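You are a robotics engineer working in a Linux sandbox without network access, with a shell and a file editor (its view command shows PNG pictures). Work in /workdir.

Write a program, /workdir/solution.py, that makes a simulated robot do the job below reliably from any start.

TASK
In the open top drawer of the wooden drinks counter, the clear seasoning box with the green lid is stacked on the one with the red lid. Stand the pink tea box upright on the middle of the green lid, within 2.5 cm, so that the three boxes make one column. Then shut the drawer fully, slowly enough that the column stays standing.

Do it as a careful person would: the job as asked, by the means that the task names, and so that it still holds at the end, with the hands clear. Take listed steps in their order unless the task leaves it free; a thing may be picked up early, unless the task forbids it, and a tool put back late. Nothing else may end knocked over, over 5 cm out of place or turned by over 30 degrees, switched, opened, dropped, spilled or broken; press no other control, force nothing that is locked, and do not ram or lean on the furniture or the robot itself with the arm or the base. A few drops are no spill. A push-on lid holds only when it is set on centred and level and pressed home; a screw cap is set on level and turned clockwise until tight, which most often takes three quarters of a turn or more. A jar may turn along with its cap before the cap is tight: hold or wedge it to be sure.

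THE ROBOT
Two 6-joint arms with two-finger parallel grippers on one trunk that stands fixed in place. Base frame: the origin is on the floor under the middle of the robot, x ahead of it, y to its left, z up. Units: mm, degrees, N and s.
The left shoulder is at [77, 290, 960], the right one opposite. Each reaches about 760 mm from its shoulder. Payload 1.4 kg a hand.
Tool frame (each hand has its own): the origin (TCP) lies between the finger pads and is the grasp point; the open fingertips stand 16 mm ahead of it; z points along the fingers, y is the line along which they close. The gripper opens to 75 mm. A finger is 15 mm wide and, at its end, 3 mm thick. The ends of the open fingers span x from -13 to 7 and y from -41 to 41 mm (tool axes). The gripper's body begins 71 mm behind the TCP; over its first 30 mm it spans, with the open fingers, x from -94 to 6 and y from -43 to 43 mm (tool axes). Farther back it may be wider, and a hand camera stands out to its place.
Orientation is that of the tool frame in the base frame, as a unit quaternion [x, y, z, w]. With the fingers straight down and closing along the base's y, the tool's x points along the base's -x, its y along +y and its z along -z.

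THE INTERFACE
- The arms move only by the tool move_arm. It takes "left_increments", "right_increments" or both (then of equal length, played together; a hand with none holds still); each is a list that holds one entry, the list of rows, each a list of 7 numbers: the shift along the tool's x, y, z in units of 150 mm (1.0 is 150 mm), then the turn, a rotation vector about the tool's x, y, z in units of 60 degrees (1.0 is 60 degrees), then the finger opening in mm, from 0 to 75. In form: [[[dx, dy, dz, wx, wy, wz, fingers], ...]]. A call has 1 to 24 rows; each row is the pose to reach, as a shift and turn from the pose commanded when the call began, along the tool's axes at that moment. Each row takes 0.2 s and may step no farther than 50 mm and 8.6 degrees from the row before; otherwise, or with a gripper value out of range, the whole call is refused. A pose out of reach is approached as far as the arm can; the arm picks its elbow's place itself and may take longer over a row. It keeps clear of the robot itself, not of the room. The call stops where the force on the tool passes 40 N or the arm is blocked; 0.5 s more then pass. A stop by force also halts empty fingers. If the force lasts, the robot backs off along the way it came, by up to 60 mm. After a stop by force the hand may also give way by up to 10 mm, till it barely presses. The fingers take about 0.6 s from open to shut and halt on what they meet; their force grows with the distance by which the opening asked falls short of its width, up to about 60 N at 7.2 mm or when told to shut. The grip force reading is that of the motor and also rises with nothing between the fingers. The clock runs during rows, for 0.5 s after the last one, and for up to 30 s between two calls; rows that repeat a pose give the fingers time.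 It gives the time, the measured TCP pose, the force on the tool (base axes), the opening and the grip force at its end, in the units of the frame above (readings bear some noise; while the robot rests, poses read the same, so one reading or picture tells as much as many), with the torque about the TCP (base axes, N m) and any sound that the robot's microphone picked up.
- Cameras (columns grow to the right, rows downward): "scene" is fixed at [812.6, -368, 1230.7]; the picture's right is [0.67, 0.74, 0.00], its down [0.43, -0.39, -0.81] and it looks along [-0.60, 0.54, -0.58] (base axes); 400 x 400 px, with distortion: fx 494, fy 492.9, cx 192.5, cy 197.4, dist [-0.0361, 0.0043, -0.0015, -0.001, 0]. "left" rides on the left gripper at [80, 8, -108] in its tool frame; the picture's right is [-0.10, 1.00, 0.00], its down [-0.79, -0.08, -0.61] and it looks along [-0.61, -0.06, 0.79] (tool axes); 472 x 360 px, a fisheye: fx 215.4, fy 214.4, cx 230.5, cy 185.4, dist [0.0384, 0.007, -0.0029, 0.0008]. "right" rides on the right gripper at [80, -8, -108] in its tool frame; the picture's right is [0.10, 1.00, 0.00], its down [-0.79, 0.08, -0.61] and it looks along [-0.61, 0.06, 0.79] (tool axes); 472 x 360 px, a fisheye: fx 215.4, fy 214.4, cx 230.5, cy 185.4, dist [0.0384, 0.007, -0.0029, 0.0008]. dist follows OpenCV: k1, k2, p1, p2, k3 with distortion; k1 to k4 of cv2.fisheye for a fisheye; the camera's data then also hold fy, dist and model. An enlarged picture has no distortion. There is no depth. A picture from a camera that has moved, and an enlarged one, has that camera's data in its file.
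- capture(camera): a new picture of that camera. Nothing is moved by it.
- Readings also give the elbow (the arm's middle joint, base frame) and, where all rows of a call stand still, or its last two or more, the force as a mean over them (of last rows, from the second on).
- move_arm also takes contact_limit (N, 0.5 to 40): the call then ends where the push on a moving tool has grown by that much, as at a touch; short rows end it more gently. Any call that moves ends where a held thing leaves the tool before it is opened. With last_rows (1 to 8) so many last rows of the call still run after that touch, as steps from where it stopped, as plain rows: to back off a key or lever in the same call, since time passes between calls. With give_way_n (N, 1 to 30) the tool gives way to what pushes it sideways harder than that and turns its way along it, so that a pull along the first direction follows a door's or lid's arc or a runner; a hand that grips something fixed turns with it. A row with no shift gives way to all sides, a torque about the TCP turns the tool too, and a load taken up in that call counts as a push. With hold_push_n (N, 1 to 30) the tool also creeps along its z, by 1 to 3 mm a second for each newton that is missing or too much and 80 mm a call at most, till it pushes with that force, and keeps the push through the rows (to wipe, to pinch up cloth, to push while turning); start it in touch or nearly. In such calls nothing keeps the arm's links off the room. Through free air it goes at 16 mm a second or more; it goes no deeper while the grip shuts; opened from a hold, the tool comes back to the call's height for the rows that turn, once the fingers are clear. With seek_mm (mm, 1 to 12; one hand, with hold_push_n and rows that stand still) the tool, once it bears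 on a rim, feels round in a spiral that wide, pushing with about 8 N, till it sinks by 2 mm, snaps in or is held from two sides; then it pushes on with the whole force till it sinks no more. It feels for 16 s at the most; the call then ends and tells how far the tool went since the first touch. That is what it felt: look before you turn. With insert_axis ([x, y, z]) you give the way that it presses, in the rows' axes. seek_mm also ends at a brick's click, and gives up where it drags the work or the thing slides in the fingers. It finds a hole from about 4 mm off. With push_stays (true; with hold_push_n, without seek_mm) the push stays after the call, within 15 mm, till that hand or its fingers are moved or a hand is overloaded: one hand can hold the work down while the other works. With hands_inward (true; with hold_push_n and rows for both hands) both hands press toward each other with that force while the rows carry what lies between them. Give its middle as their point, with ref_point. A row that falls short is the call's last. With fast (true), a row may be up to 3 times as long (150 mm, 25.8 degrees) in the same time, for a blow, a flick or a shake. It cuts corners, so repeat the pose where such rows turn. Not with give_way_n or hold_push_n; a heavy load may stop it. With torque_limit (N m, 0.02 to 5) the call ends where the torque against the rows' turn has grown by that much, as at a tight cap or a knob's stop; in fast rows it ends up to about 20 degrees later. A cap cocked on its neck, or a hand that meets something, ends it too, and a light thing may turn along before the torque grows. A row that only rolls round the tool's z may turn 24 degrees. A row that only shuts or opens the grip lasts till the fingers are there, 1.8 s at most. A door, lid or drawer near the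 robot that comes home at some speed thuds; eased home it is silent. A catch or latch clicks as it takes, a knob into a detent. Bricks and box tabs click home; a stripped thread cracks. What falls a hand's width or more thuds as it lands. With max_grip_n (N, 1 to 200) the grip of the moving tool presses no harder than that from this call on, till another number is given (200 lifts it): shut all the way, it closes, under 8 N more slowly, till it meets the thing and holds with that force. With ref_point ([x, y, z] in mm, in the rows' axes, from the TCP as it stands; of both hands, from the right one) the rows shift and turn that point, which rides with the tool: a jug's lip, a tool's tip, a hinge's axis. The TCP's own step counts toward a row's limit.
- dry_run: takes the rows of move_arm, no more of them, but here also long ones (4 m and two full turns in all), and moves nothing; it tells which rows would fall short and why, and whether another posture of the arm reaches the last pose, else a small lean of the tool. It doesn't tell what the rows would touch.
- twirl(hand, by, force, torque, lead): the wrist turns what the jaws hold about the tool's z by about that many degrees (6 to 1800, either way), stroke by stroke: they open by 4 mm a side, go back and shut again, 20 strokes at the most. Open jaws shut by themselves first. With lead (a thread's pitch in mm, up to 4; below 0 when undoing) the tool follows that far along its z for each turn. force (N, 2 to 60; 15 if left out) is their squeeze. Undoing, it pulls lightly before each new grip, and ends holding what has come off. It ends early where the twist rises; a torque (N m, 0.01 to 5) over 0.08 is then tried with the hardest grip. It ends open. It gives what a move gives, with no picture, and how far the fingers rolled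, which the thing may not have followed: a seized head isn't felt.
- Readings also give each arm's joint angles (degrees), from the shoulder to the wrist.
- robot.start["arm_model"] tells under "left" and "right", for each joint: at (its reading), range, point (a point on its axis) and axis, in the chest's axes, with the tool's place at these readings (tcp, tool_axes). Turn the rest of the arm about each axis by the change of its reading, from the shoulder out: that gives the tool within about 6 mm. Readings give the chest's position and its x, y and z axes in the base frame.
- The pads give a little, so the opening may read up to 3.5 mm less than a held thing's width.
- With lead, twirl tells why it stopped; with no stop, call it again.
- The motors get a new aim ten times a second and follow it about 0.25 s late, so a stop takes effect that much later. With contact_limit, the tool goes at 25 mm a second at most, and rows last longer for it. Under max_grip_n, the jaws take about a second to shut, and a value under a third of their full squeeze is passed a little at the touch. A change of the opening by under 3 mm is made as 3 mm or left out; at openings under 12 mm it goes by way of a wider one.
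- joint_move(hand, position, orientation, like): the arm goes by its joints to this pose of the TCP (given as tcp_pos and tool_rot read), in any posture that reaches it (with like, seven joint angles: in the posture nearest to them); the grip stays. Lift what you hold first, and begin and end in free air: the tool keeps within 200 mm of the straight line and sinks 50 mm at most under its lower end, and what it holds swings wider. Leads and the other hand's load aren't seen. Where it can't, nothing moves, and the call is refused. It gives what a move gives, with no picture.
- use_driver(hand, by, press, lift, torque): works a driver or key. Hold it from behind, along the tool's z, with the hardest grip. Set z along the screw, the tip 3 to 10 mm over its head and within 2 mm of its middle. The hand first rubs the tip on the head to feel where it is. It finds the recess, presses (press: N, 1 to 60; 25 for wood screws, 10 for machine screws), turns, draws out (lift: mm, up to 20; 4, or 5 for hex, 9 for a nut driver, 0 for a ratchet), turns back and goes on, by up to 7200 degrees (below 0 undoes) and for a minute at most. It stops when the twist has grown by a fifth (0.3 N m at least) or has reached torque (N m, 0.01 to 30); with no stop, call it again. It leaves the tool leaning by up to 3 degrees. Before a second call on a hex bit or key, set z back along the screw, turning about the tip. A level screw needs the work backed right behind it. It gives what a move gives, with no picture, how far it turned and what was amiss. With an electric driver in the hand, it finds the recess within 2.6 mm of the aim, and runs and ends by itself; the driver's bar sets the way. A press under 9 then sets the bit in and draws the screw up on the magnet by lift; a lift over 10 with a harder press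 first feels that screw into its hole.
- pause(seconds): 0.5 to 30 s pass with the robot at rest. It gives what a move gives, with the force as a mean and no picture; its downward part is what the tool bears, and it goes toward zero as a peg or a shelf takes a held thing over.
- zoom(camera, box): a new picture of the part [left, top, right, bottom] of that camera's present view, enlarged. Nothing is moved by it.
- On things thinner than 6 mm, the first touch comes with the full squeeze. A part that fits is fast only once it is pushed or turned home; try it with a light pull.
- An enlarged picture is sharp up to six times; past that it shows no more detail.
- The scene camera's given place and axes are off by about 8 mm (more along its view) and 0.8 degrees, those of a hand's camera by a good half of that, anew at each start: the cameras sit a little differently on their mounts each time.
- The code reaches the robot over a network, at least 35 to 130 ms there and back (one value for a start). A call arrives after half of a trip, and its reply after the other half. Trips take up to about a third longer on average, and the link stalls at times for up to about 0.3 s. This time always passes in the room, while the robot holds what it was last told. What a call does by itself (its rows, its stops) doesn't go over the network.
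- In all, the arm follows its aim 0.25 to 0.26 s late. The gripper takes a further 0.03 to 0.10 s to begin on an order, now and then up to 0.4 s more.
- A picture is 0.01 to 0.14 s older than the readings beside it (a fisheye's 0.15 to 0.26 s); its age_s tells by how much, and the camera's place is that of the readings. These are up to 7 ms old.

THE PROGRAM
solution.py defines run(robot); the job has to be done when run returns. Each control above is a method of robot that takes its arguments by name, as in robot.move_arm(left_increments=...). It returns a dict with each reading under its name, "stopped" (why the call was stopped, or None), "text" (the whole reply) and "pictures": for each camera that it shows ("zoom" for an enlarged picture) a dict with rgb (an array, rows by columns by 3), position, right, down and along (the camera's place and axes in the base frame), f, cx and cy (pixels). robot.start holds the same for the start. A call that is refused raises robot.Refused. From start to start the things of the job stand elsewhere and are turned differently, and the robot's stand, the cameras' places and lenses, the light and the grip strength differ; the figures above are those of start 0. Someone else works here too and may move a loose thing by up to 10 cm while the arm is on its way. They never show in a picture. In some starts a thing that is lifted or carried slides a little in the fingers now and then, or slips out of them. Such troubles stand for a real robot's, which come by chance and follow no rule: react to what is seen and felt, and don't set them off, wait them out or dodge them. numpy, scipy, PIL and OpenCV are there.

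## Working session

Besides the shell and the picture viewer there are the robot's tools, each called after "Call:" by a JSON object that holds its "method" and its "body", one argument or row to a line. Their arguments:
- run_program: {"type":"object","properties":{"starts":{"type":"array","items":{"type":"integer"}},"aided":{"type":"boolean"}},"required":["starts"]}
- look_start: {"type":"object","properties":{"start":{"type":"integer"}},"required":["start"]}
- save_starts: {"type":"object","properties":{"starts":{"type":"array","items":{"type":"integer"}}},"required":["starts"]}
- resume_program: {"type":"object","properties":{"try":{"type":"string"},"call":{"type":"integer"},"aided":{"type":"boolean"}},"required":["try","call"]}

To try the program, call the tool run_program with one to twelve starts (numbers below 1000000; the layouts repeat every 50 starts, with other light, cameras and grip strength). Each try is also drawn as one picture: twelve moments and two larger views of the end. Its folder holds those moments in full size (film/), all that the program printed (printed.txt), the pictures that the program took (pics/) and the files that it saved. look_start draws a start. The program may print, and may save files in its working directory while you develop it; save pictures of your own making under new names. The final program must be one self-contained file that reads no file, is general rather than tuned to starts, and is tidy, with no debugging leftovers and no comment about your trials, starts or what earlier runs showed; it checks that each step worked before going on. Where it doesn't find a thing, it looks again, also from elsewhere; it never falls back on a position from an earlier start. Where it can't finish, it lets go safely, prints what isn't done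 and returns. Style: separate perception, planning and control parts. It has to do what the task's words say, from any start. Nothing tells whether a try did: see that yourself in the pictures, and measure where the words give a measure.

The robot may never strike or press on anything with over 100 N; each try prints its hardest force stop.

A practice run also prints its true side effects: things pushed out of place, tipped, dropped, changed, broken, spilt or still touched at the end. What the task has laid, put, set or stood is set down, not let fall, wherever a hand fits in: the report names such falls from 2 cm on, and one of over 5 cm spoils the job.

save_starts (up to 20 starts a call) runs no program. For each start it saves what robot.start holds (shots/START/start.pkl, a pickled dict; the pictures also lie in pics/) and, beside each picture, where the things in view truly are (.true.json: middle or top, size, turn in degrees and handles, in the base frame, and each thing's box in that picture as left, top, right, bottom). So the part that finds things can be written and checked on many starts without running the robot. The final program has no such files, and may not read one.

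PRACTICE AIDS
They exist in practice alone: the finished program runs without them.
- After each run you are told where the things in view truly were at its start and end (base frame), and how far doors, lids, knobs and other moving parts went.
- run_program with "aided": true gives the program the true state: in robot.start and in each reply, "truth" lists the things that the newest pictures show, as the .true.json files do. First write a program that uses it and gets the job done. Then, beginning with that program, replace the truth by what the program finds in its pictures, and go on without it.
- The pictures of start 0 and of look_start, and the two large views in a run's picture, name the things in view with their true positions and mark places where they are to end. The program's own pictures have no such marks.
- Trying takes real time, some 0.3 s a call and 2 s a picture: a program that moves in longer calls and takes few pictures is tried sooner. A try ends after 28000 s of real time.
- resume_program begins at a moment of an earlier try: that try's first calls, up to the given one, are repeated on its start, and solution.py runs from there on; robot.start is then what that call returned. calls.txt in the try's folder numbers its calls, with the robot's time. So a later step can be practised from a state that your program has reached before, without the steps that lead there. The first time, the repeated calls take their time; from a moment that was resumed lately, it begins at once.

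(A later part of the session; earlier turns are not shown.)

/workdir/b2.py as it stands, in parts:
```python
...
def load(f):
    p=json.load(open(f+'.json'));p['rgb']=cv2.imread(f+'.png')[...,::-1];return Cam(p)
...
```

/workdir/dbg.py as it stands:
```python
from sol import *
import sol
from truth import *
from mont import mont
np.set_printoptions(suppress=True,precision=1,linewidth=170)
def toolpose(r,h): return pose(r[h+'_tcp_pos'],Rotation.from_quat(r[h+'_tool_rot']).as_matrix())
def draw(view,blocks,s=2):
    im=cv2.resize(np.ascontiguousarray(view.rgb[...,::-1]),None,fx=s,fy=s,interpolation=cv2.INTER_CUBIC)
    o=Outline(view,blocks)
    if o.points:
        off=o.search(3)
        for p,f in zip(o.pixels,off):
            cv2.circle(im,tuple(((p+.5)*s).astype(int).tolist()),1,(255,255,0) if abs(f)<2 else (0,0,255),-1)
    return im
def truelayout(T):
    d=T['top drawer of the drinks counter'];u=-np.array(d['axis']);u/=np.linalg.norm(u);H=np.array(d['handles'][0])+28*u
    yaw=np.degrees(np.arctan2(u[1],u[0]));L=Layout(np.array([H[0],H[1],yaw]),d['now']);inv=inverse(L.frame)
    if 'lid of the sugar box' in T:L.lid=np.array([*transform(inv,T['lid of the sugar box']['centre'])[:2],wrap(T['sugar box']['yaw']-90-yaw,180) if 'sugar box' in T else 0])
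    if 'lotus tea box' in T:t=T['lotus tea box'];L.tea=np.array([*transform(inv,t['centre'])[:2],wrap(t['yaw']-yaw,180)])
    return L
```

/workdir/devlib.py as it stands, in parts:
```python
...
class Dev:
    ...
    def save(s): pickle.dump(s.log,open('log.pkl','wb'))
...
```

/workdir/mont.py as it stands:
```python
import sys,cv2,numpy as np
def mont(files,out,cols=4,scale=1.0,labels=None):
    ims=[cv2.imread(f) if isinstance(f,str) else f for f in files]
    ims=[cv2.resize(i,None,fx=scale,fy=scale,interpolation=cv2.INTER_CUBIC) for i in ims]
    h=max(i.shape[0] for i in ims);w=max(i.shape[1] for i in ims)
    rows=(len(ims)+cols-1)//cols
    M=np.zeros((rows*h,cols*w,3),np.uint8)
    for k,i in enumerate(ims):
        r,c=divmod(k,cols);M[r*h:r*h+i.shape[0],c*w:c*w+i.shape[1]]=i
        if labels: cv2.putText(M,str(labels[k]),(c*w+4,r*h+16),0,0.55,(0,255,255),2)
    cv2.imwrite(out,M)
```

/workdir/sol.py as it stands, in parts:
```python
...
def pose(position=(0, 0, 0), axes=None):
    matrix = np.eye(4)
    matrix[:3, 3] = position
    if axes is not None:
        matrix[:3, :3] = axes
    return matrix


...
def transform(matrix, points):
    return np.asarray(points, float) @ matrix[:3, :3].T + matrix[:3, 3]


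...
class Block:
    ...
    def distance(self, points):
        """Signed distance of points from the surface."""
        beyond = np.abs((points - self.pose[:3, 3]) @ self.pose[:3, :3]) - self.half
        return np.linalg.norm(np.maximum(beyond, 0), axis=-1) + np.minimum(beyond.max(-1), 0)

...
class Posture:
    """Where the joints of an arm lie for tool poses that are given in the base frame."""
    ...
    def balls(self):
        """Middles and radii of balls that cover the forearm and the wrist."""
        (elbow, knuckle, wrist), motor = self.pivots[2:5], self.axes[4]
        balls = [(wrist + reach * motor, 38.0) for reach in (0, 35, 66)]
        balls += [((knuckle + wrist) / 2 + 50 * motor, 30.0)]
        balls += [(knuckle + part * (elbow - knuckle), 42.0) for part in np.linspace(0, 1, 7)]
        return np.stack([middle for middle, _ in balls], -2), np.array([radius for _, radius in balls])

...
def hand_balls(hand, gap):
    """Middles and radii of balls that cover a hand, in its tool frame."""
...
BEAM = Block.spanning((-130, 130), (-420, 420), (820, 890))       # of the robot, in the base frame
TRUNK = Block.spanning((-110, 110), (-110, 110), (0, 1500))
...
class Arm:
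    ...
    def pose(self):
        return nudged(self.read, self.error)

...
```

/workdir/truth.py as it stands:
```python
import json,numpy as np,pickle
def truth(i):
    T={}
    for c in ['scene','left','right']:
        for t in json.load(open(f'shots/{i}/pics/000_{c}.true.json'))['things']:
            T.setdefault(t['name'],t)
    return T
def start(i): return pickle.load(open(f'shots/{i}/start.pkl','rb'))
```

View /workdir/runs/023_start30/film.png

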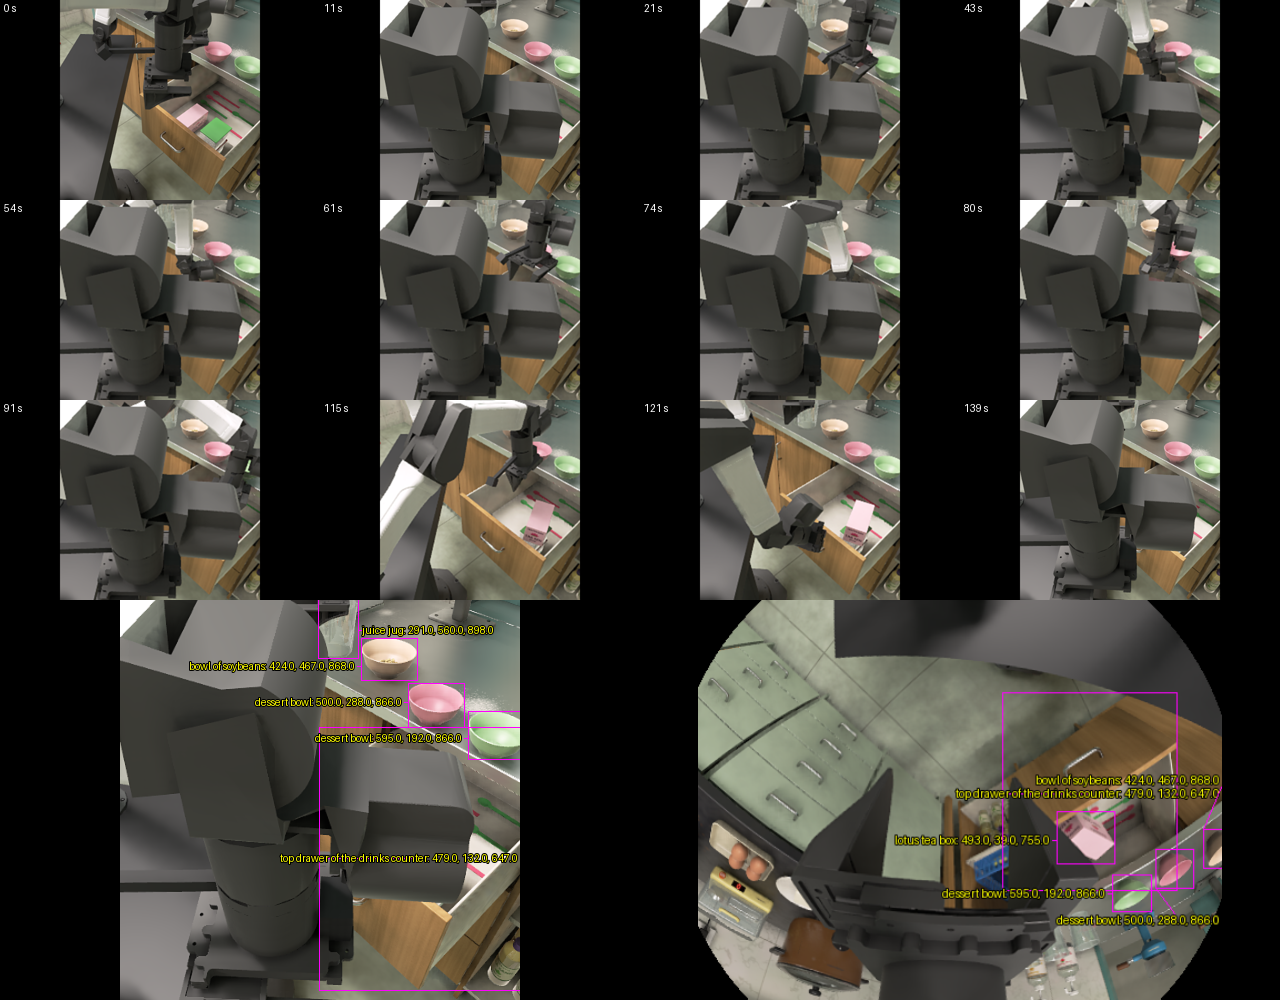

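```bash
cd /workdir; sed -n 60,85p src/d_plan.py; cat devhooks.py dev.sh show.sh sum.sh; ls runs/023_start30
```

```text
            blocks[f"doors {side}"] = Block.spanning((layout.opening - 35, edge + 500), (side * 200, side * 700),
                                                     (0, WORKTOP_UNDER))
        blocks["handle"] = Block.spanning((-35, 0), (-90, 90), (690, 712))
        blocks["beam"], blocks["trunk"] = (part.moved(inverse(self.frame)) for part in (BEAM, TRUNK))
        self.blocks = {name: block for name, block in blocks.items() if name not in ignore}
        self.points, self.radii = hand_balls(hand, gap)
        if held is not None:
            points = grid(np.linspace(-1, 1, 7), (-1, 0, 1), (-1, 0, 1)) * held.half
            self.points = np.vstack([self.points, transform(held.pose, points)])
            self.radii = np.r_[self.radii, np.zeros(len(points))]

    def margin(self, tools):
        """Distance of the joints from their ends at each of these poses."""
        return Posture(self.hand, nudged(self.frame @ tools, -self.error)).margin

    def room(self, tools, names=None):
        """Clearance of the arm, from all bodies or from the named ones, at each of these poses."""
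        middles, radii = Posture(self.hand, self.frame @ tools).balls()
        points = np.concatenate([self.points @ np.swapaxes(tools[..., :3, :3], -1, -2) + tools[..., None, :3, 3],
                                 transform(inverse(self.frame), middles)], -2)
        radii = np.r_[self.radii, radii]
        return np.min([(self.blocks[name].distance(points) - radii).min(-1) for name in names or self.blocks], 0)

    def reach(self, tools):
        """How easily each row of poses is reached: under 0 it is not, and 1 is with room to spare."""
        return np.minimum((self.margin(tools).min(-1) - LEAST_MARGIN) / 5, 1)


# ---- dev hooks ----
import pickle as _pk, time as _time
np.set_printoptions(suppress=True, precision=1, linewidth=200)
_LOG=[]
class _Wrap:
    def __init__(s,r): s._r=r; s.start=r.start; s.Refused=r.Refused; _LOG.append(('start',{},r.start)); s.n=0
    def __getattr__(s,k):
        f=getattr(s._r,k)
        def g(**kw):
            r=f(**kw); s.n+=1; _LOG.append((k,kw,r))
            if k=='move_arm':
                for h in('left','right'):
                    if h+'_increments' in kw:
                        rows=kw[h+'_increments'][0]
                        print('   #%d t%.1f %s rows %d d %s'%(s.n,r['t'],h,len(rows),np.array(rows[-1][:3])*150),'at',r[h+'_tcp_pos'],'F',r[h+'_wrist_force'],'gap',r[h+'_finger_gap'],r[h+'_grasp_force'],{a:b for a,b in kw.items() if 'incr' not in a} or '',r['stopped'] or '',
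                              [l for l in r['text'].split('\n') if not l.startswith(('t:','left_','right_','chest','left joints','right joints','truth'))and l] or '')
            return r
        return g
def _draw(view,blocks,s=2):
    im=cv2.resize(np.ascontiguousarray(view.rgb[...,::-1]),None,fx=s,fy=s,interpolation=cv2.INTER_CUBIC)
    o=Outline(view,blocks)
    if o.points:
        off=o.search(3)
        for p,f in zip(o.pixels,off):
            cv2.circle(im,tuple(((p+.5)*s).astype(int).tolist()),1,(255,255,0) if abs(f)<2 else (0,0,255),-1)
    return im
def _truth(name='lotus tea box'):
    for k,kw,r in _LOG[::-1]:
        t=r.get('truth')
        if t:
            for x in (t['things'] if isinstance(t,dict) else t):
                if x['name']==name: return x
sh mk.sh; cat sol.py devhooks.py dev2.py > solution.py; python -c "import solution"
# usage: show.sh run [grep pattern]
sed 's/np.float64//g; s/array//g; s/  */ /g; s/\[ /[/g; s/ \]/]/g' runs/$1/dev.txt | grep -E "${2:-.}" | cut -c1-${3:-260}
for r in runs/$1*; do r=$(basename $r); echo "== $r"; sh show.sh $r "^push|limit at|PLAN|Trying|Not done|FAIL" 120 | awk '{ if ($1=="push") printf "%s(%s) ", $2, $(NF-2); else if ($1=="PLAN") printf "[%s %s %s] ", $2,$3,($0 ~ /shift None/ ? "pick":"") ; else if ($1=="LOOK") printf "F%s ",$2; else print substr($0,1,110) }' | tr -d '[' ; echo; done
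calls.txt
film
film.png
pics
printed.txt
solution.py
```

```bash
cd /workdir; cat dev2.py; cat d8.py; sh dev.sh
```

```text
_TF=[None]
def _tf():
    d=_truth('top drawer of the drinks counter')
    if d and _TF[0] is None:
        u=-np.array(d['axis']);u/=np.linalg.norm(u);H=np.array(d['handles'][0])+27.4*u
        _TF[0]=level_pose(H[0],H[1],np.degrees(np.arctan2(u[1],u[0])))
    return _TF[0]
_DBG={}
def _patch():
    g=globals()
    r0=g['refine']
    def refine(view,camera,layout,*a,**k):
        o=r0(view,camera,layout,*a,**k);_DBG['last']=(view,o);return o
    g['refine']=refine
    l0=Job.look
    def look(s,*a,**k):
        d0=s.arm.doubt;st=dict(layout=dict(vars(s.layout)),error=s.arm.error.copy(),doubt=d0,held=None if s.arm.held is None else s.arm.held.pose,gap=s.arm.gap,mount=s.arm.mount,given=s.arm.given_mount,hand=s.arm.hand,a=a,k=k)
        ok=l0(s,*a,**k);view,(cam,L,fit)=_DBG['last'];t=_truth();L=s.layout;_LOG.append(('look',{},st))
        tf=_tf()
        print('LOOK #%d'%s.robot.n,'ok' if ok else 'FAIL','d%.0f'%d0,'err',s.arm.error,'at',s.here[:3,3],'lid',L.lid,'op%.0f'%L.opening,'tea',L.tea,L.tea_foot,L.tea_size if L.tea_size!=TEA_SIZE else '',
              'TRUE',t and tf is not None and (transform(inverse(tf),t['centre']),round(wrap(t['yaw']-np.degrees(np.arctan2(tf[1,0],tf[0,0])),180)),t.get('tilt')),' '.join('%s%.2f/%d'%(k[:2],fit.support(k),fit.due[k]) for k in fit.due),
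              '' if s.arm.held is None else ('HELD',s.arm.held.pose[:3,3],'box',(s.here@s.arm.held.pose)[:3,3],turn_vector((s.here@s.arm.held.pose)[:3,:3])))
        im=_draw(view,seen_from(cam,L))
        if s.arm.held is not None:
            b=s.arm.held.moved(inverse(s.arm.mount))
            for p in view.pixels(b.corners()): cv2.circle(im,tuple(((p+.5)*2).astype(int).tolist()),4,(0,255,255),1)
        cv2.imwrite('o_%03d.png'%s.robot.n,im)
        return ok
    Job.look=look
    for name in ('plan_step','plan_push'):
        def mk(f,name):
            def w(*a,**k):
                t0=_time.time();o=f(*a,**k)
                if isinstance(o,Plan):print('PLAN',o.hand,'m%.1f'%o.merit,'z',o.tool[:3,2]*10,'x',o.tool[:3,0]*10,'p',o.tool[:3,3],'shift',o.shift,'%.1fs'%(_time.time()-t0))
                else:print('PLAN',name,o and (o.hand,[(t[:3,2]*10,t[:3,3]) for t in (o.first,o.last)]))
                return o
            return w
        g[name]=mk(g[name],name)
    sb=g['stays_behind']
    def stays_behind(view,camera,layout,shift):
        o=sb(view,camera,layout,shift);f=[refine(view, camera, replace(layout, tea=layout.tea + (*(part * shift[:2]), 0)), (2, 1), thing_spread=1)[2].support('tea') for part in (0,1)]
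        print('FOLLOW gone',shift,'%.2f %.2f'%tuple(f),o);return o
    g['stays_behind']=stays_behind
    pf=Job.push_force.fget
    def push_force(s):
        if getattr(s,'_n',0)!=s.robot.n: s._n=s.robot.n;print("push", round(s.tip_depth, 1), "F", s.arm.force @ s.layout.frame[:3, :3])
        return pf(s)
    Job.push_force=property(push_force)
    f0=Job.find_things
    def ft(s):
        f0(s);tf=_tf();print('FOUND',s.layout,'TRUE',tf is not None and tf[:2,3])
    Job.find_things=ft
_patch()
_run=run
def run(robot):
    import sys,traceback
    robot=_Wrap(robot);out=sys.stdout;sys.stdout=open('dev.txt','w')
    try:_run(robot)
    except Exception:traceback.print_exc(file=sys.stdout);print('Not done: CRASH')
    finally:
        _pk.dump(_LOG,open('log.pkl','wb'));sys.stdout.close();sys.stdout=out
        print(''.join(l[:110]+'\n' for l in open('dev.txt').read().split('\n') if l.startswith(('Not done','Trying')))[-500:])
from dbg import *
SP={}
for i in range(30):
    L=truelayout(truth(i));SP.setdefault(tuple(L.drawer.round()),L)
rng=np.random.default_rng(1)
for k,L in SP.items():
    L=replace(L,tea=np.r_[L.lid[:2],0],tea_foot=LID_TOP)
    for it in range(2):
        E={h:rng.normal(size=6)*(7,7,5,2.5,2.5,2.5) for h in ['left','right']}
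        p=plan_push(L,E)
        if p is None:print(k,'NONE');continue
        sp=Space(L,p.hand,E[p.hand],0.);v=plan_view(L,p.hand,E[p.hand]);g=plan_stand_off(sp,p);w=sp.route(v,g,60)
        s='noroute'
        if w is not None:
            P=line(w,10);s='room %.0f pan %.0f beam %.0f margin %.0f'%(sp.room(P).min(),sp.room(P,['panel','tea','handle']).min(),sp.room(P,['beam','trunk']).min(),sp.margin(P).min())
        print([int(a) for a in k],p.hand[0],p.first[:3,2]*10,p.first[:3,0]*10,p.last[:3,2]*10,p.first[1:3,3].round(),round(g[0,3]-p.first[0,3]),s)
```

Call:
{"method": "run_program", "body": {
  "starts": [30,32],
  "aided": true
}}

```text
start 30: the program ran to its end; ended at 108 s after 39 calls; force stops 0; side effects: none; picture: runs/024_start30/film.png
truly, at the start (base frame, mm): lotus tea box middle [424.0, 165.0, 611.0], turned -135.0 degrees; lid of the sugar box middle [491.0, 39.0, 714.0], turned to -0.0 degrees (shut 0.0, open 110.0); top drawer of the drinks counter middle [479.0, 132.0, 647.0], slid to 300.0 (shut 0.0, open 391.0); dessert bowl middle [500.0, 288.0, 866.0], turned 135.0 degrees; dessert bowl middle [595.0, 192.0, 866.0], turned 135.0 degrees; bowl of soybeans middle [424.0, 467.0, 868.0], turned 135.0 degrees; sugar box middle [488.0, 35.0, 678.0], turned 135.0 degrees; lid of the salt box middle [491.0, 39.0, 642.0], turned to -0.0 degrees (shut 0.0, open 110.0); juice jug middle [291.0, 560.0, 898.0], turned -135.0 degrees; salt box middle [488.0, 35.0, 606.0], turned 135.0 degrees; dessert spoon middle [537.0, 269.0, 575.0], turned 135.0 degrees; dessert spoon middle [591.0, 151.0, 575.0], turned 135.0 degrees; dessert spoon middle [570.0, 307.0, 575.0], turned 135.0 degrees
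truly, at the end (base frame, mm): lotus tea box middle [494.0, 36.0, 755.0], turned -135.0 degrees; lid of the sugar box middle [491.0, 38.0, 714.0], turned to -0.0 degrees (shut 0.0, open 110.0); top drawer of the drinks counter middle [479.0, 132.0, 647.0], slid to 300.0 (shut 0.0, open 391.0); bowl of soybeans middle [424.0, 467.0, 868.0], turned 135.0 degrees; juice jug middle [291.0, 560.0, 898.0], turned -135.0 degrees; dessert bowl middle [500.0, 288.0, 866.0], turned 135.0 degrees; dessert bowl middle [595.0, 192.0, 866.0], turned 135.0 degrees
truly, parts that move: lid of the sugar box turns from 0 (shut) to 110 (open) degrees: -0 at the start, -0 to -0 on the way, -0 at the end; top drawer of the drinks counter slides from 0 (shut) to 391 (open) mm: 300 at the start, 300 to 300 on the way, 300 at the end; lid of the salt box turns from 0 (shut) to 110 (open) degrees: -0 at the start, -0 to -0 on the way, -0 at the end; second drawer of the drinks counter slides from 0 (shut) to 391 (open) mm: 0 at the start, 0 to 0 on the way, 0 at the end; motor switch of the cane press turns from -12 (shut) to 12 (open) degrees: -12 at the start, -12 to -12 on the way, -12 at the end
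Trying again: a pose was out of reach.
Trying again: a pose was out of reach.
Trying again: a pose was out of reach.
Not done: shutting the drawer (the drawer could not be pushed home).

start 32: the program ran to its end; ended at 186 s after 91 calls; force stops 0; side effects: none; picture: runs/024_start32/film.png
truly, at the start (base frame, mm): lotus tea box middle [405.0, 177.0, 611.0], turned -135.0 degrees; lid of the sugar box middle [526.0, 3.0, 714.0], turned to -0.0 degrees (shut 0.0, open 110.0); top drawer of the drinks counter middle [514.0, 97.0, 647.0], slid to 300.0 (shut 0.0, open 391.0); bowl of soybeans middle [460.0, 431.0, 868.0], turned 135.0 degrees; juice jug middle [326.0, 524.0, 898.0], turned -135.0 degrees; sugar box middle [523.0, 0.0, 678.0], turned 135.0 degrees; lid of the salt box middle [526.0, 3.0, 642.0], turned to -0.0 degrees (shut 0.0, open 110.0); salt box middle [523.0, 0.0, 606.0], turned 135.0 degrees; dessert bowl middle [696.0, 414.0, 866.0], turned 135.0 degrees; dessert spoon middle [572.0, 234.0, 575.0], turned 135.0 degrees; motor switch of the cane press middle [261.0, 645.0, 1090.0], turned to -12.0 degrees (shut -12.0, open 12.0); dessert spoon middle [605.0, 272.0, 575.0], turned 135.0 degrees
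truly, at the end (base frame, mm): lotus tea box middle [741.0, 213.0, 755.0], turned -150.0 degrees; lid of the sugar box middle [739.0, 215.0, 714.0], turned to -0.0 degrees (shut 0.0, open 110.0); top drawer of the drinks counter middle [726.0, 309.0, 647.0], slid to -0.0 (shut 0.0, open 391.0); juice jug middle [326.0, 524.0, 898.0], turned -135.0 degrees; bowl of soybeans middle [460.0, 431.0, 868.0], turned 135.0 degrees; motor switch of the cane press middle [261.0, 645.0, 1090.0], turned to -12.0 degrees (shut -12.0, open 12.0)
truly, parts that move: lid of the sugar box turns from 0 (shut) to 110 (open) degrees: -0 at the start, -0 to -0 on the way, -0 at the end; top drawer of the drinks counter slides from 0 (shut) to 391 (open) mm: 300 at the start, -0 to 300 on the way, -0 at the end; lid of the salt box turns from 0 (shut) to 110 (open) degrees: -0 at the start, -0 to -0 on the way, -0 at the end; motor switch of the cane press turns from -12 (shut) to 12 (open) degrees: -12 at the start, -12 to -12 on the way, -12 at the end; second door of the drinks counter turns from 0 (shut) to 110 (open) degrees: 0 at the start, 0 to 0 on the way, 0 at the end; second drawer of the drinks counter slides from 0 (shut) to 391 (open) mm: 0 at the start, 0 to 0 on the way, 0 at the end
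```

```bash
cd /workdir; sh show.sh 024_start30 . 520 | tail -22; echo; sh show.sh 024_start32 "^push|PLAN|Try" 200 | tail -50
```

```text
 #25 t58.0 left rows 6 d [0. 0. 0.] at [493.2, 35.5, 765.0] F [0.2, 0.9, 0.9] gap 75.0 0.2 {'max_grip_n': 16.0} 
 #26 t60.2 left rows 8 d [-3.4 -3.2 -78.8] at [485.0, 30.9, 825.6] F [0.2, 0.1, -1.9] gap 75.0 0.0 
 #27 t62.8 left rows 7 d [-5.6 101.5 -53.] at [416.8, 98.3, 886.4] F [4.0, -2.3, 0.0] gap 75.0 0.1 
LOOK #28 ok d11 err [2.1 -4.2 0.3 0.3 -0.5 1.1] at [124. 18.8 886.2] lid [133.2 -75.5 -0.4] op302 tea [135.4 -80.5 0.] 714.5 TRUE (([132.4, -79.2, 755.]), 0, 0) pa1.00/511 le0.97/373 ri0.97/328 wo0.65/284 li1.00/73 te0.85/296 
PLAN plan_push ('right', [(([7.7, 0. , -6.4]), ([-12.3, 0. , 755.3])), (([9.7, -2.6, -0.]), ([286.5, 4.1, 745.]))])
 #29 t71.8 left rows 18 d [-10.1 283.2 -111.2] at [234.0, 312.6, 999.8] F [1.7, 0.1, 1.6] gap 75.0 0.1 
 #30 t76.5 right rows 19 d [-159.9 387.3 120.8] at [395.1, 74.9, 885.7] F [-5.4, -5.4, -1.2] gap 75.0 0.0 
LOOK #31 ok d30 err [1.9 -5.2 -4.3 -0.6 -0.2 -0.2] at [90.9 16.1 881.5] lid [133.2 -75.7 -0.4] op301 tea [135.6 -80.4 -0.1] 714.5 TRUE (([132.4, -79.2, 755.]), 0, 0) pa0.98/461 le0.99/303 ri0.97/311 wo0.57/276 li1.00/72 te0.98/307 
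 #32 t83.2 right rows 6 d [0. 0. 0.] at [395.6, 74.3, 880.0] F [-0.2, -2.0, -0.6] gap 0.0 0.0 {'max_grip_n': 16.0} 
 #33 t89.4 right rows 24 d [163.5 -15.7 45.7] at [303.1, -35.4, 803.3] F [-0.2, 1.1, 1.9] gap 0.0 0.2 ["right hand out of reach, approached as far as the arm can: row 24 (row 24: the arm would meet the robot's body; short by 6.0 mm and 2.0 degrees)"]
Trying again: a pose was out of reach.
PLAN plan_push ('right', [(([7.7, 0. , -6.4]), ([-12.3, 0. , 755.3])), (([9.7, -2.6, -0.]), ([285.8, 4.1, 745.]))])
 #34 t94.9 right rows 6 d [0. 0. 0.] at [303.0, -35.7, 803.1] F [-0.2, 1.1, 2.7] gap 0.0 0.1 {'max_grip_n': 16.0} 
 #35 t95.9 right rows 7 d [8. -37.6 31.4] at [302.9, -35.7, 803.0] F [-0.5, -0.3, 2.5] gap 0.0 0.0 ["right hand out of reach, approached as far as the arm can: row 1 (row 1: the arm would meet the robot's body; short by 8.0 mm and 1.0 degrees)"]
Trying again: a pose was out of reach.
PLAN plan_push ('right', [(([7.7, 0. , -6.4]), ([-12.3, 0. , 755.3])), (([9.7, -2.6, -0.]), ([285.8, 4.1, 745.]))])
 #36 t101.4 right rows 6 d [0. 0. 0.] at [302.8, -35.9, 802.8] F [-0.8, 0.0, 3.3] gap 0.0 0.0 {'max_grip_n': 16.0} 
 #37 t102.5 right rows 7 d [7.9 -37.5 31.4] at [302.7, -36.0, 802.7] F [-0.1, 0.4, 1.9] gap 0.0 0.0 ["right hand out of reach, approached as far as the arm can: row 1 (row 1: the arm would meet the robot's body; short by 9.0 mm and 1.0 degrees)"]
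Trying again: a pose was out of reach.
Not done: shutting the drawer (the drawer could not be pushed home).
 #38 t104.7 right rows 6 d [0. 0. 0.] at [302.4, -36.2, 801.4] F [0.3, 0.5, 3.2] gap 74.6 0.2 {'max_grip_n': 16.0} 
 #39 t107.9 right rows 13 d [-100.3 -72. -322.6] at [229.6, -307.8, 1000.0] F [-3.6, 1.9, -2.1] gap 74.6 0.0 

PLAN left m-0.5 z [2.2 2.9 -9.3] x [-9.4 3. -1.3] p [-6.1 -19.3 40.5] shift [23.8 -51.3 0.] 5.4s
PLAN left m-0.1 z [4.1 3.1 -8.6] x [-9.1 1.4 -3.8] p [12.9 -19.7 41.1] shift [24.2 -50. 0.] 5.4s
PLAN left m0.0 z [4.5 0. -8.9] x [-8.9 0. -4.5] p [-16. 0. 11.5] shift None 0.9s
PLAN plan_push ('right', [(([8.7, 0. , -5.]), ([-13.9, -45. , 753.])), (([9.5, -2.5, -1.7]), ([288.2, -40.9, 747.8]))])
push 7.6 F [-10.3 -1.3 6.9]
push 49.0 F [-10.9 -1.3 8.6]
push 91.1 F [-8.6 -3. 7.4]
push 133.3 F [-11.3 -1.1 7.2]
push 174.0 F [-10.4 -0.4 6.8]
push 216.4 F [-11.5 0.4 6.7]
push 257.7 F [-13.2 -0.5 6.8]
push 264.7 F [-11.5 1. 5.7]
push 266.9 F [-12.9 -0.1 6.2]
push 269.0 F [-13. -0.6 6.5]
push 270.4 F [-13. 0.1 5.2]
push 272.9 F [-13.8 -0.5 5.9]
push 275.7 F [-11.5 -0.8 6.4]
push 277.4 F [-12.9 0.9 5.2]
push 279.1 F [-13.2 -0.4 7.6]
push 281.4 F [-14.3 -0.5 6.9]
push 283.6 F [-14.2 -0.4 5.7]
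push 285.0 F [-13.2 -0.6 6.]
push 287.2 F [-13.2 -0.1 6.1]
push 290.1 F [-14.8 0.1 6.8]
push 292.0 F [-12.6 -0.1 6.]
push 293.6 F [-13.2 0.3 5.8]
push 295.4 F [-12.8 0. 6.5]
push 297.0 F [-13.3 0.2 6.5]
push 299.7 F [-13.9 0.2 6.9]
push 300.9 F [-23.5 1. 9.7]
push 301.2 F [-29.6 0.9 12.4]
```

```bash
cd /workdir; grep -l "robot's body" runs/*/dev.txt runs/*/printed.txt 2>/dev/null; grep -h -o "out of reach, approached.*" runs/*/dev.txt | sed 's/[0-9.]\+/N/g' | sort | uniq -c; cat dbg.py | head -40
cat > e1.py <<'E'
from dbg import *
import pickle,glob
for f in sorted(glob.glob('runs/0*/log.pkl')):
    try: log=pickle.load(open(f,'rb'))
    except Exception as e: continue
    best={}
    for k,kw,r in log:
        if k!='move_arm':continue
        for h in('left','right'):
            if h+'_increments' in kw:
                P=pose(r[h+'_tcp_pos'],Rotation.from_quat(r[h+'_tool_rot']).as_matrix())
                m,rad=Posture(h,P).balls();pts,rr=hand_balls(h,0)
                d=BEAM.distance(m)-rad;dh=(BEAM.distance(transform(P,pts))-rr).min();dt=(TRUNK.distance(m)-rad).min()
                body="robot's body" in r['text']
                v=(round(min(d.min(),dh)),int(d.argmin()),m[d.argmin()].round(),round(dh),round(dt),h,body)
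                if body: print(f,'BODY',v, r[h+'_joint angles'])
                elif 'b' not in best or v[0]<best['b'][0]:best['b']=v
    if best and best['b'][0]<60:print(f,best['b'])
E
python e1.py
```

```text
runs/012_start19/dev.txt
runs/012_start29/dev.txt
runs/024_start30/dev.txt
      3 out of reach, approached as far as the arm can: row N (row N: joint N at its end (N is at the shoulder); short by N mm and N degrees)']
      1 out of reach, approached as far as the arm can: row N (row N: the arm can't take that pose from this posture; short by N mm and N degrees)"]
      3 out of reach, approached as far as the arm can: row N (row N: the arm is stretched; short by N mm and N degrees)']
      5 out of reach, approached as far as the arm can: row N (row N: the arm would meet the robot's body; short by N mm and N degrees)"]
from sol import *
import sol
from truth import *
from mont import mont
np.set_printoptions(suppress=True,precision=1,linewidth=170)
def toolpose(r,h): return pose(r[h+'_tcp_pos'],Rotation.from_quat(r[h+'_tool_rot']).as_matrix())
def draw(view,blocks,s=2):
    im=cv2.resize(np.ascontiguousarray(view.rgb[...,::-1]),None,fx=s,fy=s,interpolation=cv2.INTER_CUBIC)
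    o=Outline(view,blocks)
    if o.points:
        off=o.search(3)
        for p,f in zip(o.pixels,off):
            cv2.circle(im,tuple(((p+.5)*s).astype(int).tolist()),1,(255,255,0) if abs(f)<2 else (0,0,255),-1)
    return im
def truelayout(T):
    d=T['top drawer of the drinks counter'];u=-np.array(d['axis']);u/=np.linalg.norm(u);H=np.array(d['handles'][0])+28*u
    yaw=np.degrees(np.arctan2(u[1],u[0]));L=Layout(np.array([H[0],H[1],yaw]),d['now']);inv=inverse(L.frame)
    if 'lid of the sugar box' in T:L.lid=np.array([*transform(inv,T['lid of the sugar box']['centre'])[:2],wrap(T['sugar box']['yaw']-90-yaw,180) if 'sugar box' in T else 0])
    if 'lotus tea box' in T:t=T['lotus tea box'];L.tea=np.array([*transform(inv,t['centre'])[:2],wrap(t['yaw']-yaw,180)])
    return LTraceback (most recent call last):
  File "/workdir/e1.py", line 7, in <module>
    for k,kw,r in log:
        ^^^^^^
ValueError: not enough values to unpack (expected 3, got 2)
```

```bash
cd /workdir; ls runs/024_start30/film; python - <<'E'
from PIL import Image
import glob
fs=sorted(glob.glob('runs/024_start30/film/*.png'))
ims=[Image.open(f) for f in fs[8:12]]
W=sum(i.width for i in ims);m=Image.new('RGB',(W,ims[0].height));x=0
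for i in ims:m.paste(i,(x,0));x+=i.width
m.save('m.png')
E
```

```text
00_0s.png
01_11s.png
02_21s.png
03_30s.png
04_36s.png
05_50s.png
06_58s.png
07_83s.png
08_89s.png
09_95s.png
10_108s.png
11_108s.png
```

```bash
cd /workdir; sed -i "s/    for k,kw,r in log:/    for k,kw,r in [e for e in log if len(e)==3]:/" e1.py; python e1.py; grep -h -B3 "robot's body" runs/012_start19/dev.txt runs/012_start29/dev.txt | cut -c1-330
```

```text
runs/012_start19/log.pkl BODY (33, 0, array([ 241., -185.,  930.]), 33, 92, 'right', True) [32.4, 9.9, 0.0, 155.0, -6.8, 82.9, -15.5]
runs/012_start29/log.pkl BODY (34, 0, array([ 205., -175.,  943.]), 34, 73, 'right', True) [40.5, 3.3, 0.0, 166.9, -39.0, 77.8, -7.5]
runs/014_start13/log.pkl (48, 4, array([ 220., -233.,  881.]), 65, 123, 'right', False)
runs/014_start17/log.pkl (32, 4, array([197., -88., 922.]), 47, 19, 'right', False)
runs/015_start10/log.pkl (-12, 10, array([146.,  33., 916.]), 56, -6, 'left', False)
runs/016_start6/log.pkl (17, 8, array([181., -35., 920.]), 82, 5, 'left', False)
runs/016_start7/log.pkl (54, 4, array([ 226., -246.,  874.]), 82, 136, 'right', False)
runs/018_start17/log.pkl (31, 4, array([194., -84., 925.]), 43, 16, 'right', False)
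runs/018_start25/log.pkl (18, 0, array([188., 100., 886.]), 18, 18, 'left', False)
runs/020_start17/log.pkl (31, 4, array([194., -82., 925.]), 43, 15, 'right', False)
runs/020_start25/log.pkl (19, 0, array([188.,  99., 887.]), 19, 18, 'left', False)
runs/022_start17/log.pkl (26, 4, array([ 189., -129.,  923.]), 45, 33, 'right', False)
runs/022_start25/log.pkl (19, 0, array([189.,  99., 887.]), 19, 18, 'left', False)
runs/024_start30/log.pkl BODY (30, 4, array([ 230., -176.,  985.]), 30, 82, 'right', True) [36.2, 17.6, 0.0, 150.2, -30.2, 79.4, 66.0]
runs/024_start30/log.pkl BODY (30, 4, array([ 230., -176.,  985.]), 30, 82, 'right', True) [36.1, 17.6, 0.0, 150.2, -30.2, 79.4, 66.0]
runs/024_start30/log.pkl BODY (30, 4, array([ 230., -176.,  985.]), 30, 82, 'right', True) [36.1, 17.6, 0.0, 150.2, -30.2, 79.4, 66.0]
runs/024_start30/log.pkl (29, 4, array([ 229., -177.,  983.]), 29, 82, 'right', False)
LOOK #39 ok d11 err [ 2.6  0.4 -0.9 -1.3 -0.1 -0.5] at [-37.4  21.3 883.3] lid [135.1 -76.4  -0.2] op300 tea [229.2  70.    9.4] 574.0  TRUE (array([220.1,  69.3, 611. ]), 9, 0) pa0.77/673 le1.00/74 ri0.89/133 wo1.00/65 li1.00/94 te0.91/134 
   #40 t69.5 right rows 18 d [-19.8  26.8 129.9] at [347.3, -74.9, 764.2] F [-0.6, -1.2, 4.8] gap 74.7 0.2   
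LOOK #41 FAIL d8 err [ 2.6  0.4 -0.9 -1.3 -0.1 -0.5] at [  2.   44.4 763.2] lid [135.1 -76.4  -0.2] op300 tea [229.2  70.    9.4] 574.0  TRUE (array([247. ,  69.3, 611. ]), 9, 0) pa0.38/735 ri0.48/132 wo1.00/60 
   #42 t71.4 right rows 12 d [ 29.6   5.9 -15.1] at [255.7, -165.8, 760.2] F [2.8, 3.2, -3.7] gap 74.7 0.0   ["right hand out of reach, approached as far as the arm can: row 5 (row 5: the arm would meet the robot's body; short by 15.0 mm and 0.0 degrees)"]
--
LOOK #39 FAIL d9 err [  3.5 -17.   -1.8  -5.8   1.1   1.2] at [ 61.1  64.1 775.8] lid [135.  -76.2  -0.2] op298 tea [230.5  95.5  10.7] 574.0 (130.0, 75.0, 65.0) TRUE (array([208.1,  89.8, 611. ]), 9, 0) pa0.00/490 wo0.00/236 
   #40 t75.0 right rows 17 d [-24.5  26.6 -33.6] at [339.7, -7.4, 809.4] F [-0.7, -0.8, 2.0] gap 75.0 0.1   
LOOK #41 FAIL d11 err [  3.5 -17.   -1.8  -5.8   1.1   1.2] at [ 40.9  89.6 807.2] lid [135.  -76.2  -0.2] op298 tea [230.5  95.5  10.7] 574.0 (130.0, 75.0, 65.0) TRUE (array([205.2,  89.8, 611. ]), 9, 0) pa0.29/555 le0.57/96 ri0.05/125 wo1.00/245 
   #42 t77.4 right rows 16 d [17.7 -3.9 33.2] at [257.7, -92.0, 802.4] F [1.0, 2.7, -3.5] gap 75.0 0.1   ["right hand out of reach, approached as far as the arm can: row 5 (row 5: the arm would meet the robot's body; short by 24.0 mm and 0.0 degrees)"]
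```

View /workdir/m.png

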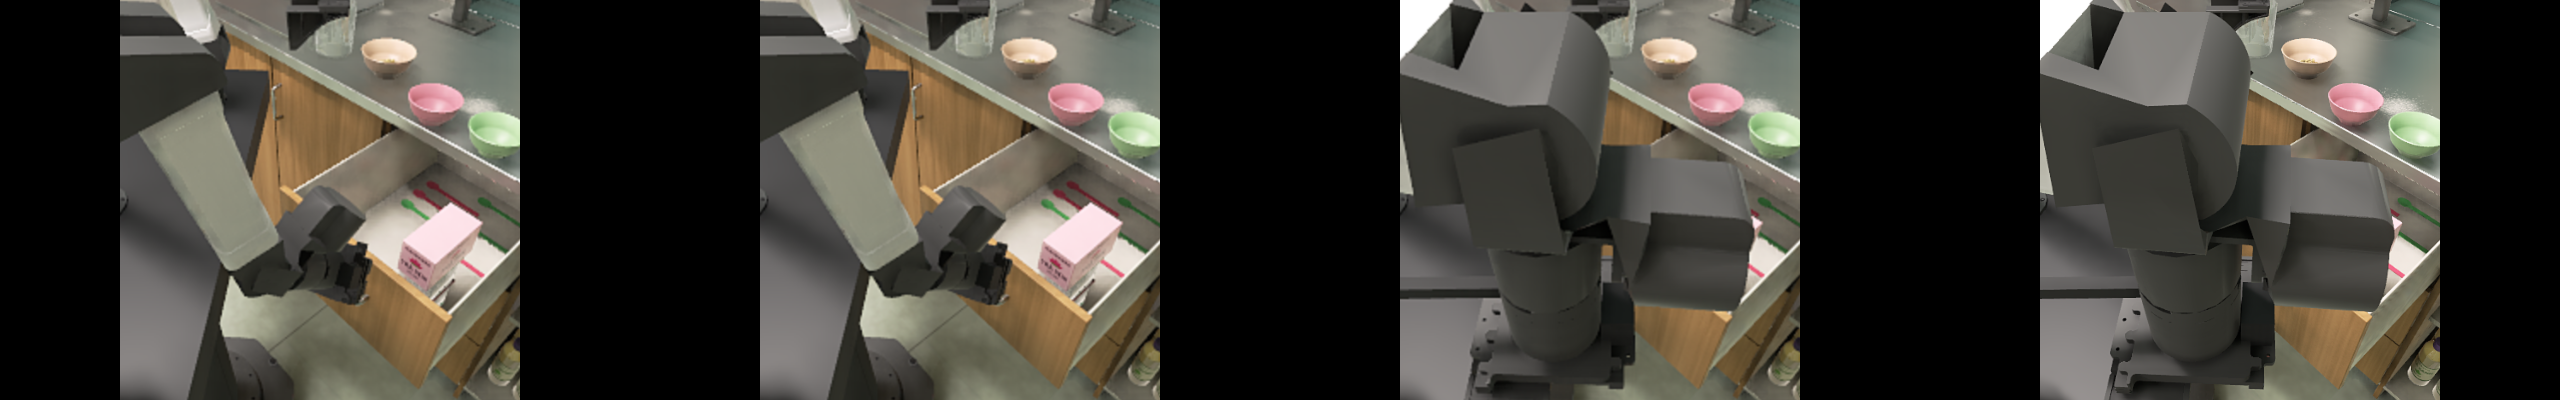

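```bash
cd /workdir; cat > e1.py <<'E'
from dbg import *
import pickle,glob
rows=[]
for f in sorted(glob.glob('runs/0*/log.pkl')):
    try: log=pickle.load(open(f,'rb'))
    except Exception as e: continue
    best={}
    for k,kw,r in [e for e in log if len(e)==3]:
        if k!='move_arm':continue
        for h in('left','right'):
            if h+'_increments' in kw:
                P=pose(r[h+'_tcp_pos'],Rotation.from_quat(r[h+'_tool_rot']).as_matrix())
                pts,rr=hand_balls(h,r[h+'_finger_gap']);W=transform(P,pts)
                d=BEAM.distance(W)-rr
                body="robot's body" in r['text']
                cam=W[-5]
                rows.append((body,round(d[-5]),cam.round(),round(d.min()),pts[d.argmin()],W[d.argmin()].round(),f[5:16],h))
for r in rows:
    if r[0]:print(r)
print()
for r in sorted([r for r in rows if not r[0]],key=lambda r:r[1])[:14]:print(r)
print()
for r in sorted([r for r in rows if not r[0]],key=lambda r:r[3])[:14]:print(r)
E
python e1.py
```

```text
(True, 33, array([ 183., -264.,  832.]), 33, array([  84.,   -8., -113.]), array([ 183., -264.,  832.]), '012_start19', 'right')
(True, 34, array([ 183., -211.,  811.]), 34, array([  84.,   -8., -113.]), array([ 183., -211.,  811.]), '012_start29', 'right')
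(True, 30, array([180., -62., 867.]), 30, array([  84.,   -8., -113.]), array([180., -62., 867.]), '024_start30', 'right')
(True, 30, array([180., -62., 867.]), 30, array([  84.,   -8., -113.]), array([180., -62., 867.]), '024_start30', 'right')
(True, 30, array([180., -62., 867.]), 30, array([  84.,   -8., -113.]), array([180., -62., 867.]), '024_start30', 'right')

(False, 29, array([179., -62., 866.]), 29, array([  84.,   -8., -113.]), array([179., -62., 866.]), '024_start30', 'right')
(False, 30, array([180., -62., 867.]), 30, array([  84.,   -8., -113.]), array([180., -62., 867.]), '024_start30', 'right')
(False, 30, array([180., -62., 867.]), 30, array([  84.,   -8., -113.]), array([180., -62., 867.]), '024_start30', 'right')
(False, 65, array([212., -92., 801.]), 65, array([  84.,   -8., -113.]), array([212., -92., 801.]), '014_start13', 'right')
(False, 70, array([220., 197., 884.]), 70, array([  84.,    8., -113.]), array([220., 197., 884.]), '022_start25', 'left')
(False, 71, array([221., -45., 831.]), 71, array([  84.,    8., -113.]), array([221., -45., 831.]), '017_start20', 'left')
(False, 71, array([221., 198., 883.]), 70, array([ -44.,    0., -175.]), array([217.,  71., 947.]), '018_start25', 'left')
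(False, 72, array([222., 196., 885.]), 72, array([  84.,    8., -113.]), array([222., 196., 885.]), '020_start25', 'left')
(False, 73, array([223., 228., 847.]), 18, array([ -44.,    0., -175.]), array([182., 100., 893.]), '018_start25', 'left')
(False, 73, array([223., 227., 847.]), 19, array([ -44.,    0., -175.]), array([183.,  99., 894.]), '020_start25', 'left')
(False, 74, array([224., 227., 847.]), 19, array([ -44.,    0., -175.]), array([183.,  99., 894.]), '022_start25', 'left')
(False, 76, array([226., -48., 877.]), 76, array([  84.,    8., -113.]), array([226., -48., 877.]), '017_start20', 'left')
(False, 76, array([ 225., -147.,  806.]), 76, array([  84.,   -8., -113.]), array([ 225., -147.,  806.]), '024_start32', 'right')
(False, 77, array([ 227., -107.,  834.]), 77, array([  84.,   -8., -113.]), array([ 227., -107.,  834.]), '016_start7/', 'right')

(False, 73, array([223., 228., 847.]), 18, array([ -44.,    0., -175.]), array([182., 100., 893.]), '018_start25', 'left')
(False, 73, array([223., 227., 847.]), 19, array([ -44.,    0., -175.]), array([183.,  99., 894.]), '020_start25', 'left')
(False, 74, array([224., 227., 847.]), 19, array([ -44.,    0., -175.]), array([183.,  99., 894.]), '022_start25', 'left')
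(False, 29, array([179., -62., 866.]), 29, array([  84.,   -8., -113.]), array([179., -62., 866.]), '024_start30', 'right')
(False, 30, array([180., -62., 867.]), 30, array([  84.,   -8., -113.]), array([180., -62., 867.]), '024_start30', 'right')
(False, 30, array([180., -62., 867.]), 30, array([  84.,   -8., -113.]), array([180., -62., 867.]), '024_start30', 'right')
(False, 94, array([244., 228., 850.]), 38, array([ -44.,    0., -175.]), array([202.,  99., 894.]), '022_start25', 'left')
(False, 113, array([ 263., -180.,  837.]), 43, array([ -44.,    0., -175.]), array([207., -52., 867.]), '018_start17', 'right')
(False, 100, array([250., 227., 850.]), 43, array([ -44.,    0., -175.]), array([207.,  99., 895.]), '018_start25', 'left')
(False, 113, array([ 263., -177.,  836.]), 43, array([ -44.,    0., -175.]), array([207., -50., 867.]), '020_start17', 'right')
(False, 99, array([249., 226., 852.]), 43, array([ -44.,    0., -175.]), array([207.,  97., 896.]), '020_start25', 'left')
(False, 115, array([ 265., -222.,  837.]), 45, array([ -44.,    0., -175.]), array([209., -95., 868.]), '022_start17', 'right')
(False, 116, array([ 266., -183.,  834.]), 47, array([ -44.,    0., -175.]), array([211., -55., 865.]), '014_start17', 'right')
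(False, 92, array([238., -72., 790.]), 53, array([ -44.,    0., -175.]), array([ 214., -212.,  799.]), '015_start10', 'left')
```

```bash
cd /workdir; cat runs/023_start32/printed.txt; awk '{printf "%s:%s%s ", $1,$2,substr($4,1,1)} NF>4{print $0}' runs/023_start32/calls.txt; cat src/a2_arm.py | head -12
```

```text
Trying again: stopped in row 5 (left hand): the held thing left the tool; the commanded pose is now the measured one.
1:4.7m 2:11.1m 3:11.3c 4:26.5m 5:26.6c 6:38.3m 7:38.4c 8:39.9m 9:40.0c 10:41.5m 11:41.6c 12:42.8m 13:43.9m 14:45.1m 15:46.9m 16:48.3m 17:48.4c 18:49.9m 19:50.0c 20:51.5m 21:51.6c 22:53.1m 23:53.2c 24:54.7m 25:54.8c 26:56.3m 27:57.7m 28:59.3m 29:63.8m 30:64.0c 31:68.7m 32:68.8c 33:70.6m 34:70.7c 35:72.2m 36:72.3c 37:73.6m 38:74.6m 39:75.6m 40:77.6m 41:80.5m 42:82.3m 43:82.4c 44:86.0m 45:87.6p 46:89.8m 47:93.9m 48:94.0c 49:98.7m 50:98.8c 51:100.1m 52:100.2c 53:101.7m 54:101.8c 55:103.1m 56:104.1m 57:106.1m 58:108.9m 59:110.5m 60:110.7c 61:114.4m 62:114.5c 63:117.6m 64:117.7c 65:119.7m 66:121.0m 67:122.2m 68:123.4m 69:125.2m 70:127.4m 71:129.8m 72:129.9c 73:138.7m 74:143.5m 75:143.6c 76:150.2m 77:156.4m 78:158.2m 79:160.2m 80:162.1m 81:163.9m 82:165.7m 83:167.5m 84:169.3m 85:171.2m 86:173.0m 87:174.0m 88:175.6m 89:177.3m 90:178.9m 91:180.5m 92:182.1m 93:183.7m 94:185.4m 95:187.0m 96:188.6m 97:190.2m 98:191.8m 99:193.5m 100:195.1m 101:196.7m 102:198.3m 103:199.9m 104:201.6m 105:203.2m 106:204.8m 107:206.4m 108:207.6m 109:209.8m 110:212.9m 111:217.3m 

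SHOULDERS = {"left": (60.0, 300.0, 960.0), "right": (60.0, -300.0, 960.0)}
JOINT_RANGES = np.array([(-148, 173), (-88, 118), (2, 175), (-88, 88), (2, 178), (-118, 118)], float)
SHOULDER_LINK, UPPER_ARM, FOREARM, FOREARM_BEND, WRIST_LINK = 20.0, 264.0, 252.2, 13.76, 74.0
STIFFNESS = np.array((1400, 1400, 1400, 175, 175, 175))        # of the joints, in N mm per degree
FRICTION_LAG = np.array((0.25, 0.65, 0.4, 0.25, 0.2, 0.2))      # by which the moving joints trail their command
WRIST = np.array((-44.0, 0.0, -166.2))        # in the tool frame
# Sections (z, least x, outer y) through the open finger; x ends at 7 and y begins at OPEN / 2.
FINGER_SECTIONS = ((16, -8, 41), (8, -13, 42), (0, -18, 43.5), (-12, -30, 46), (-22, -42, 50), (-32, -56, 54.5),
                   (-45, -96, 61), (-58, -96, 62.5), (-72, -96, 62.5), (-86, -96, 62.5))
```

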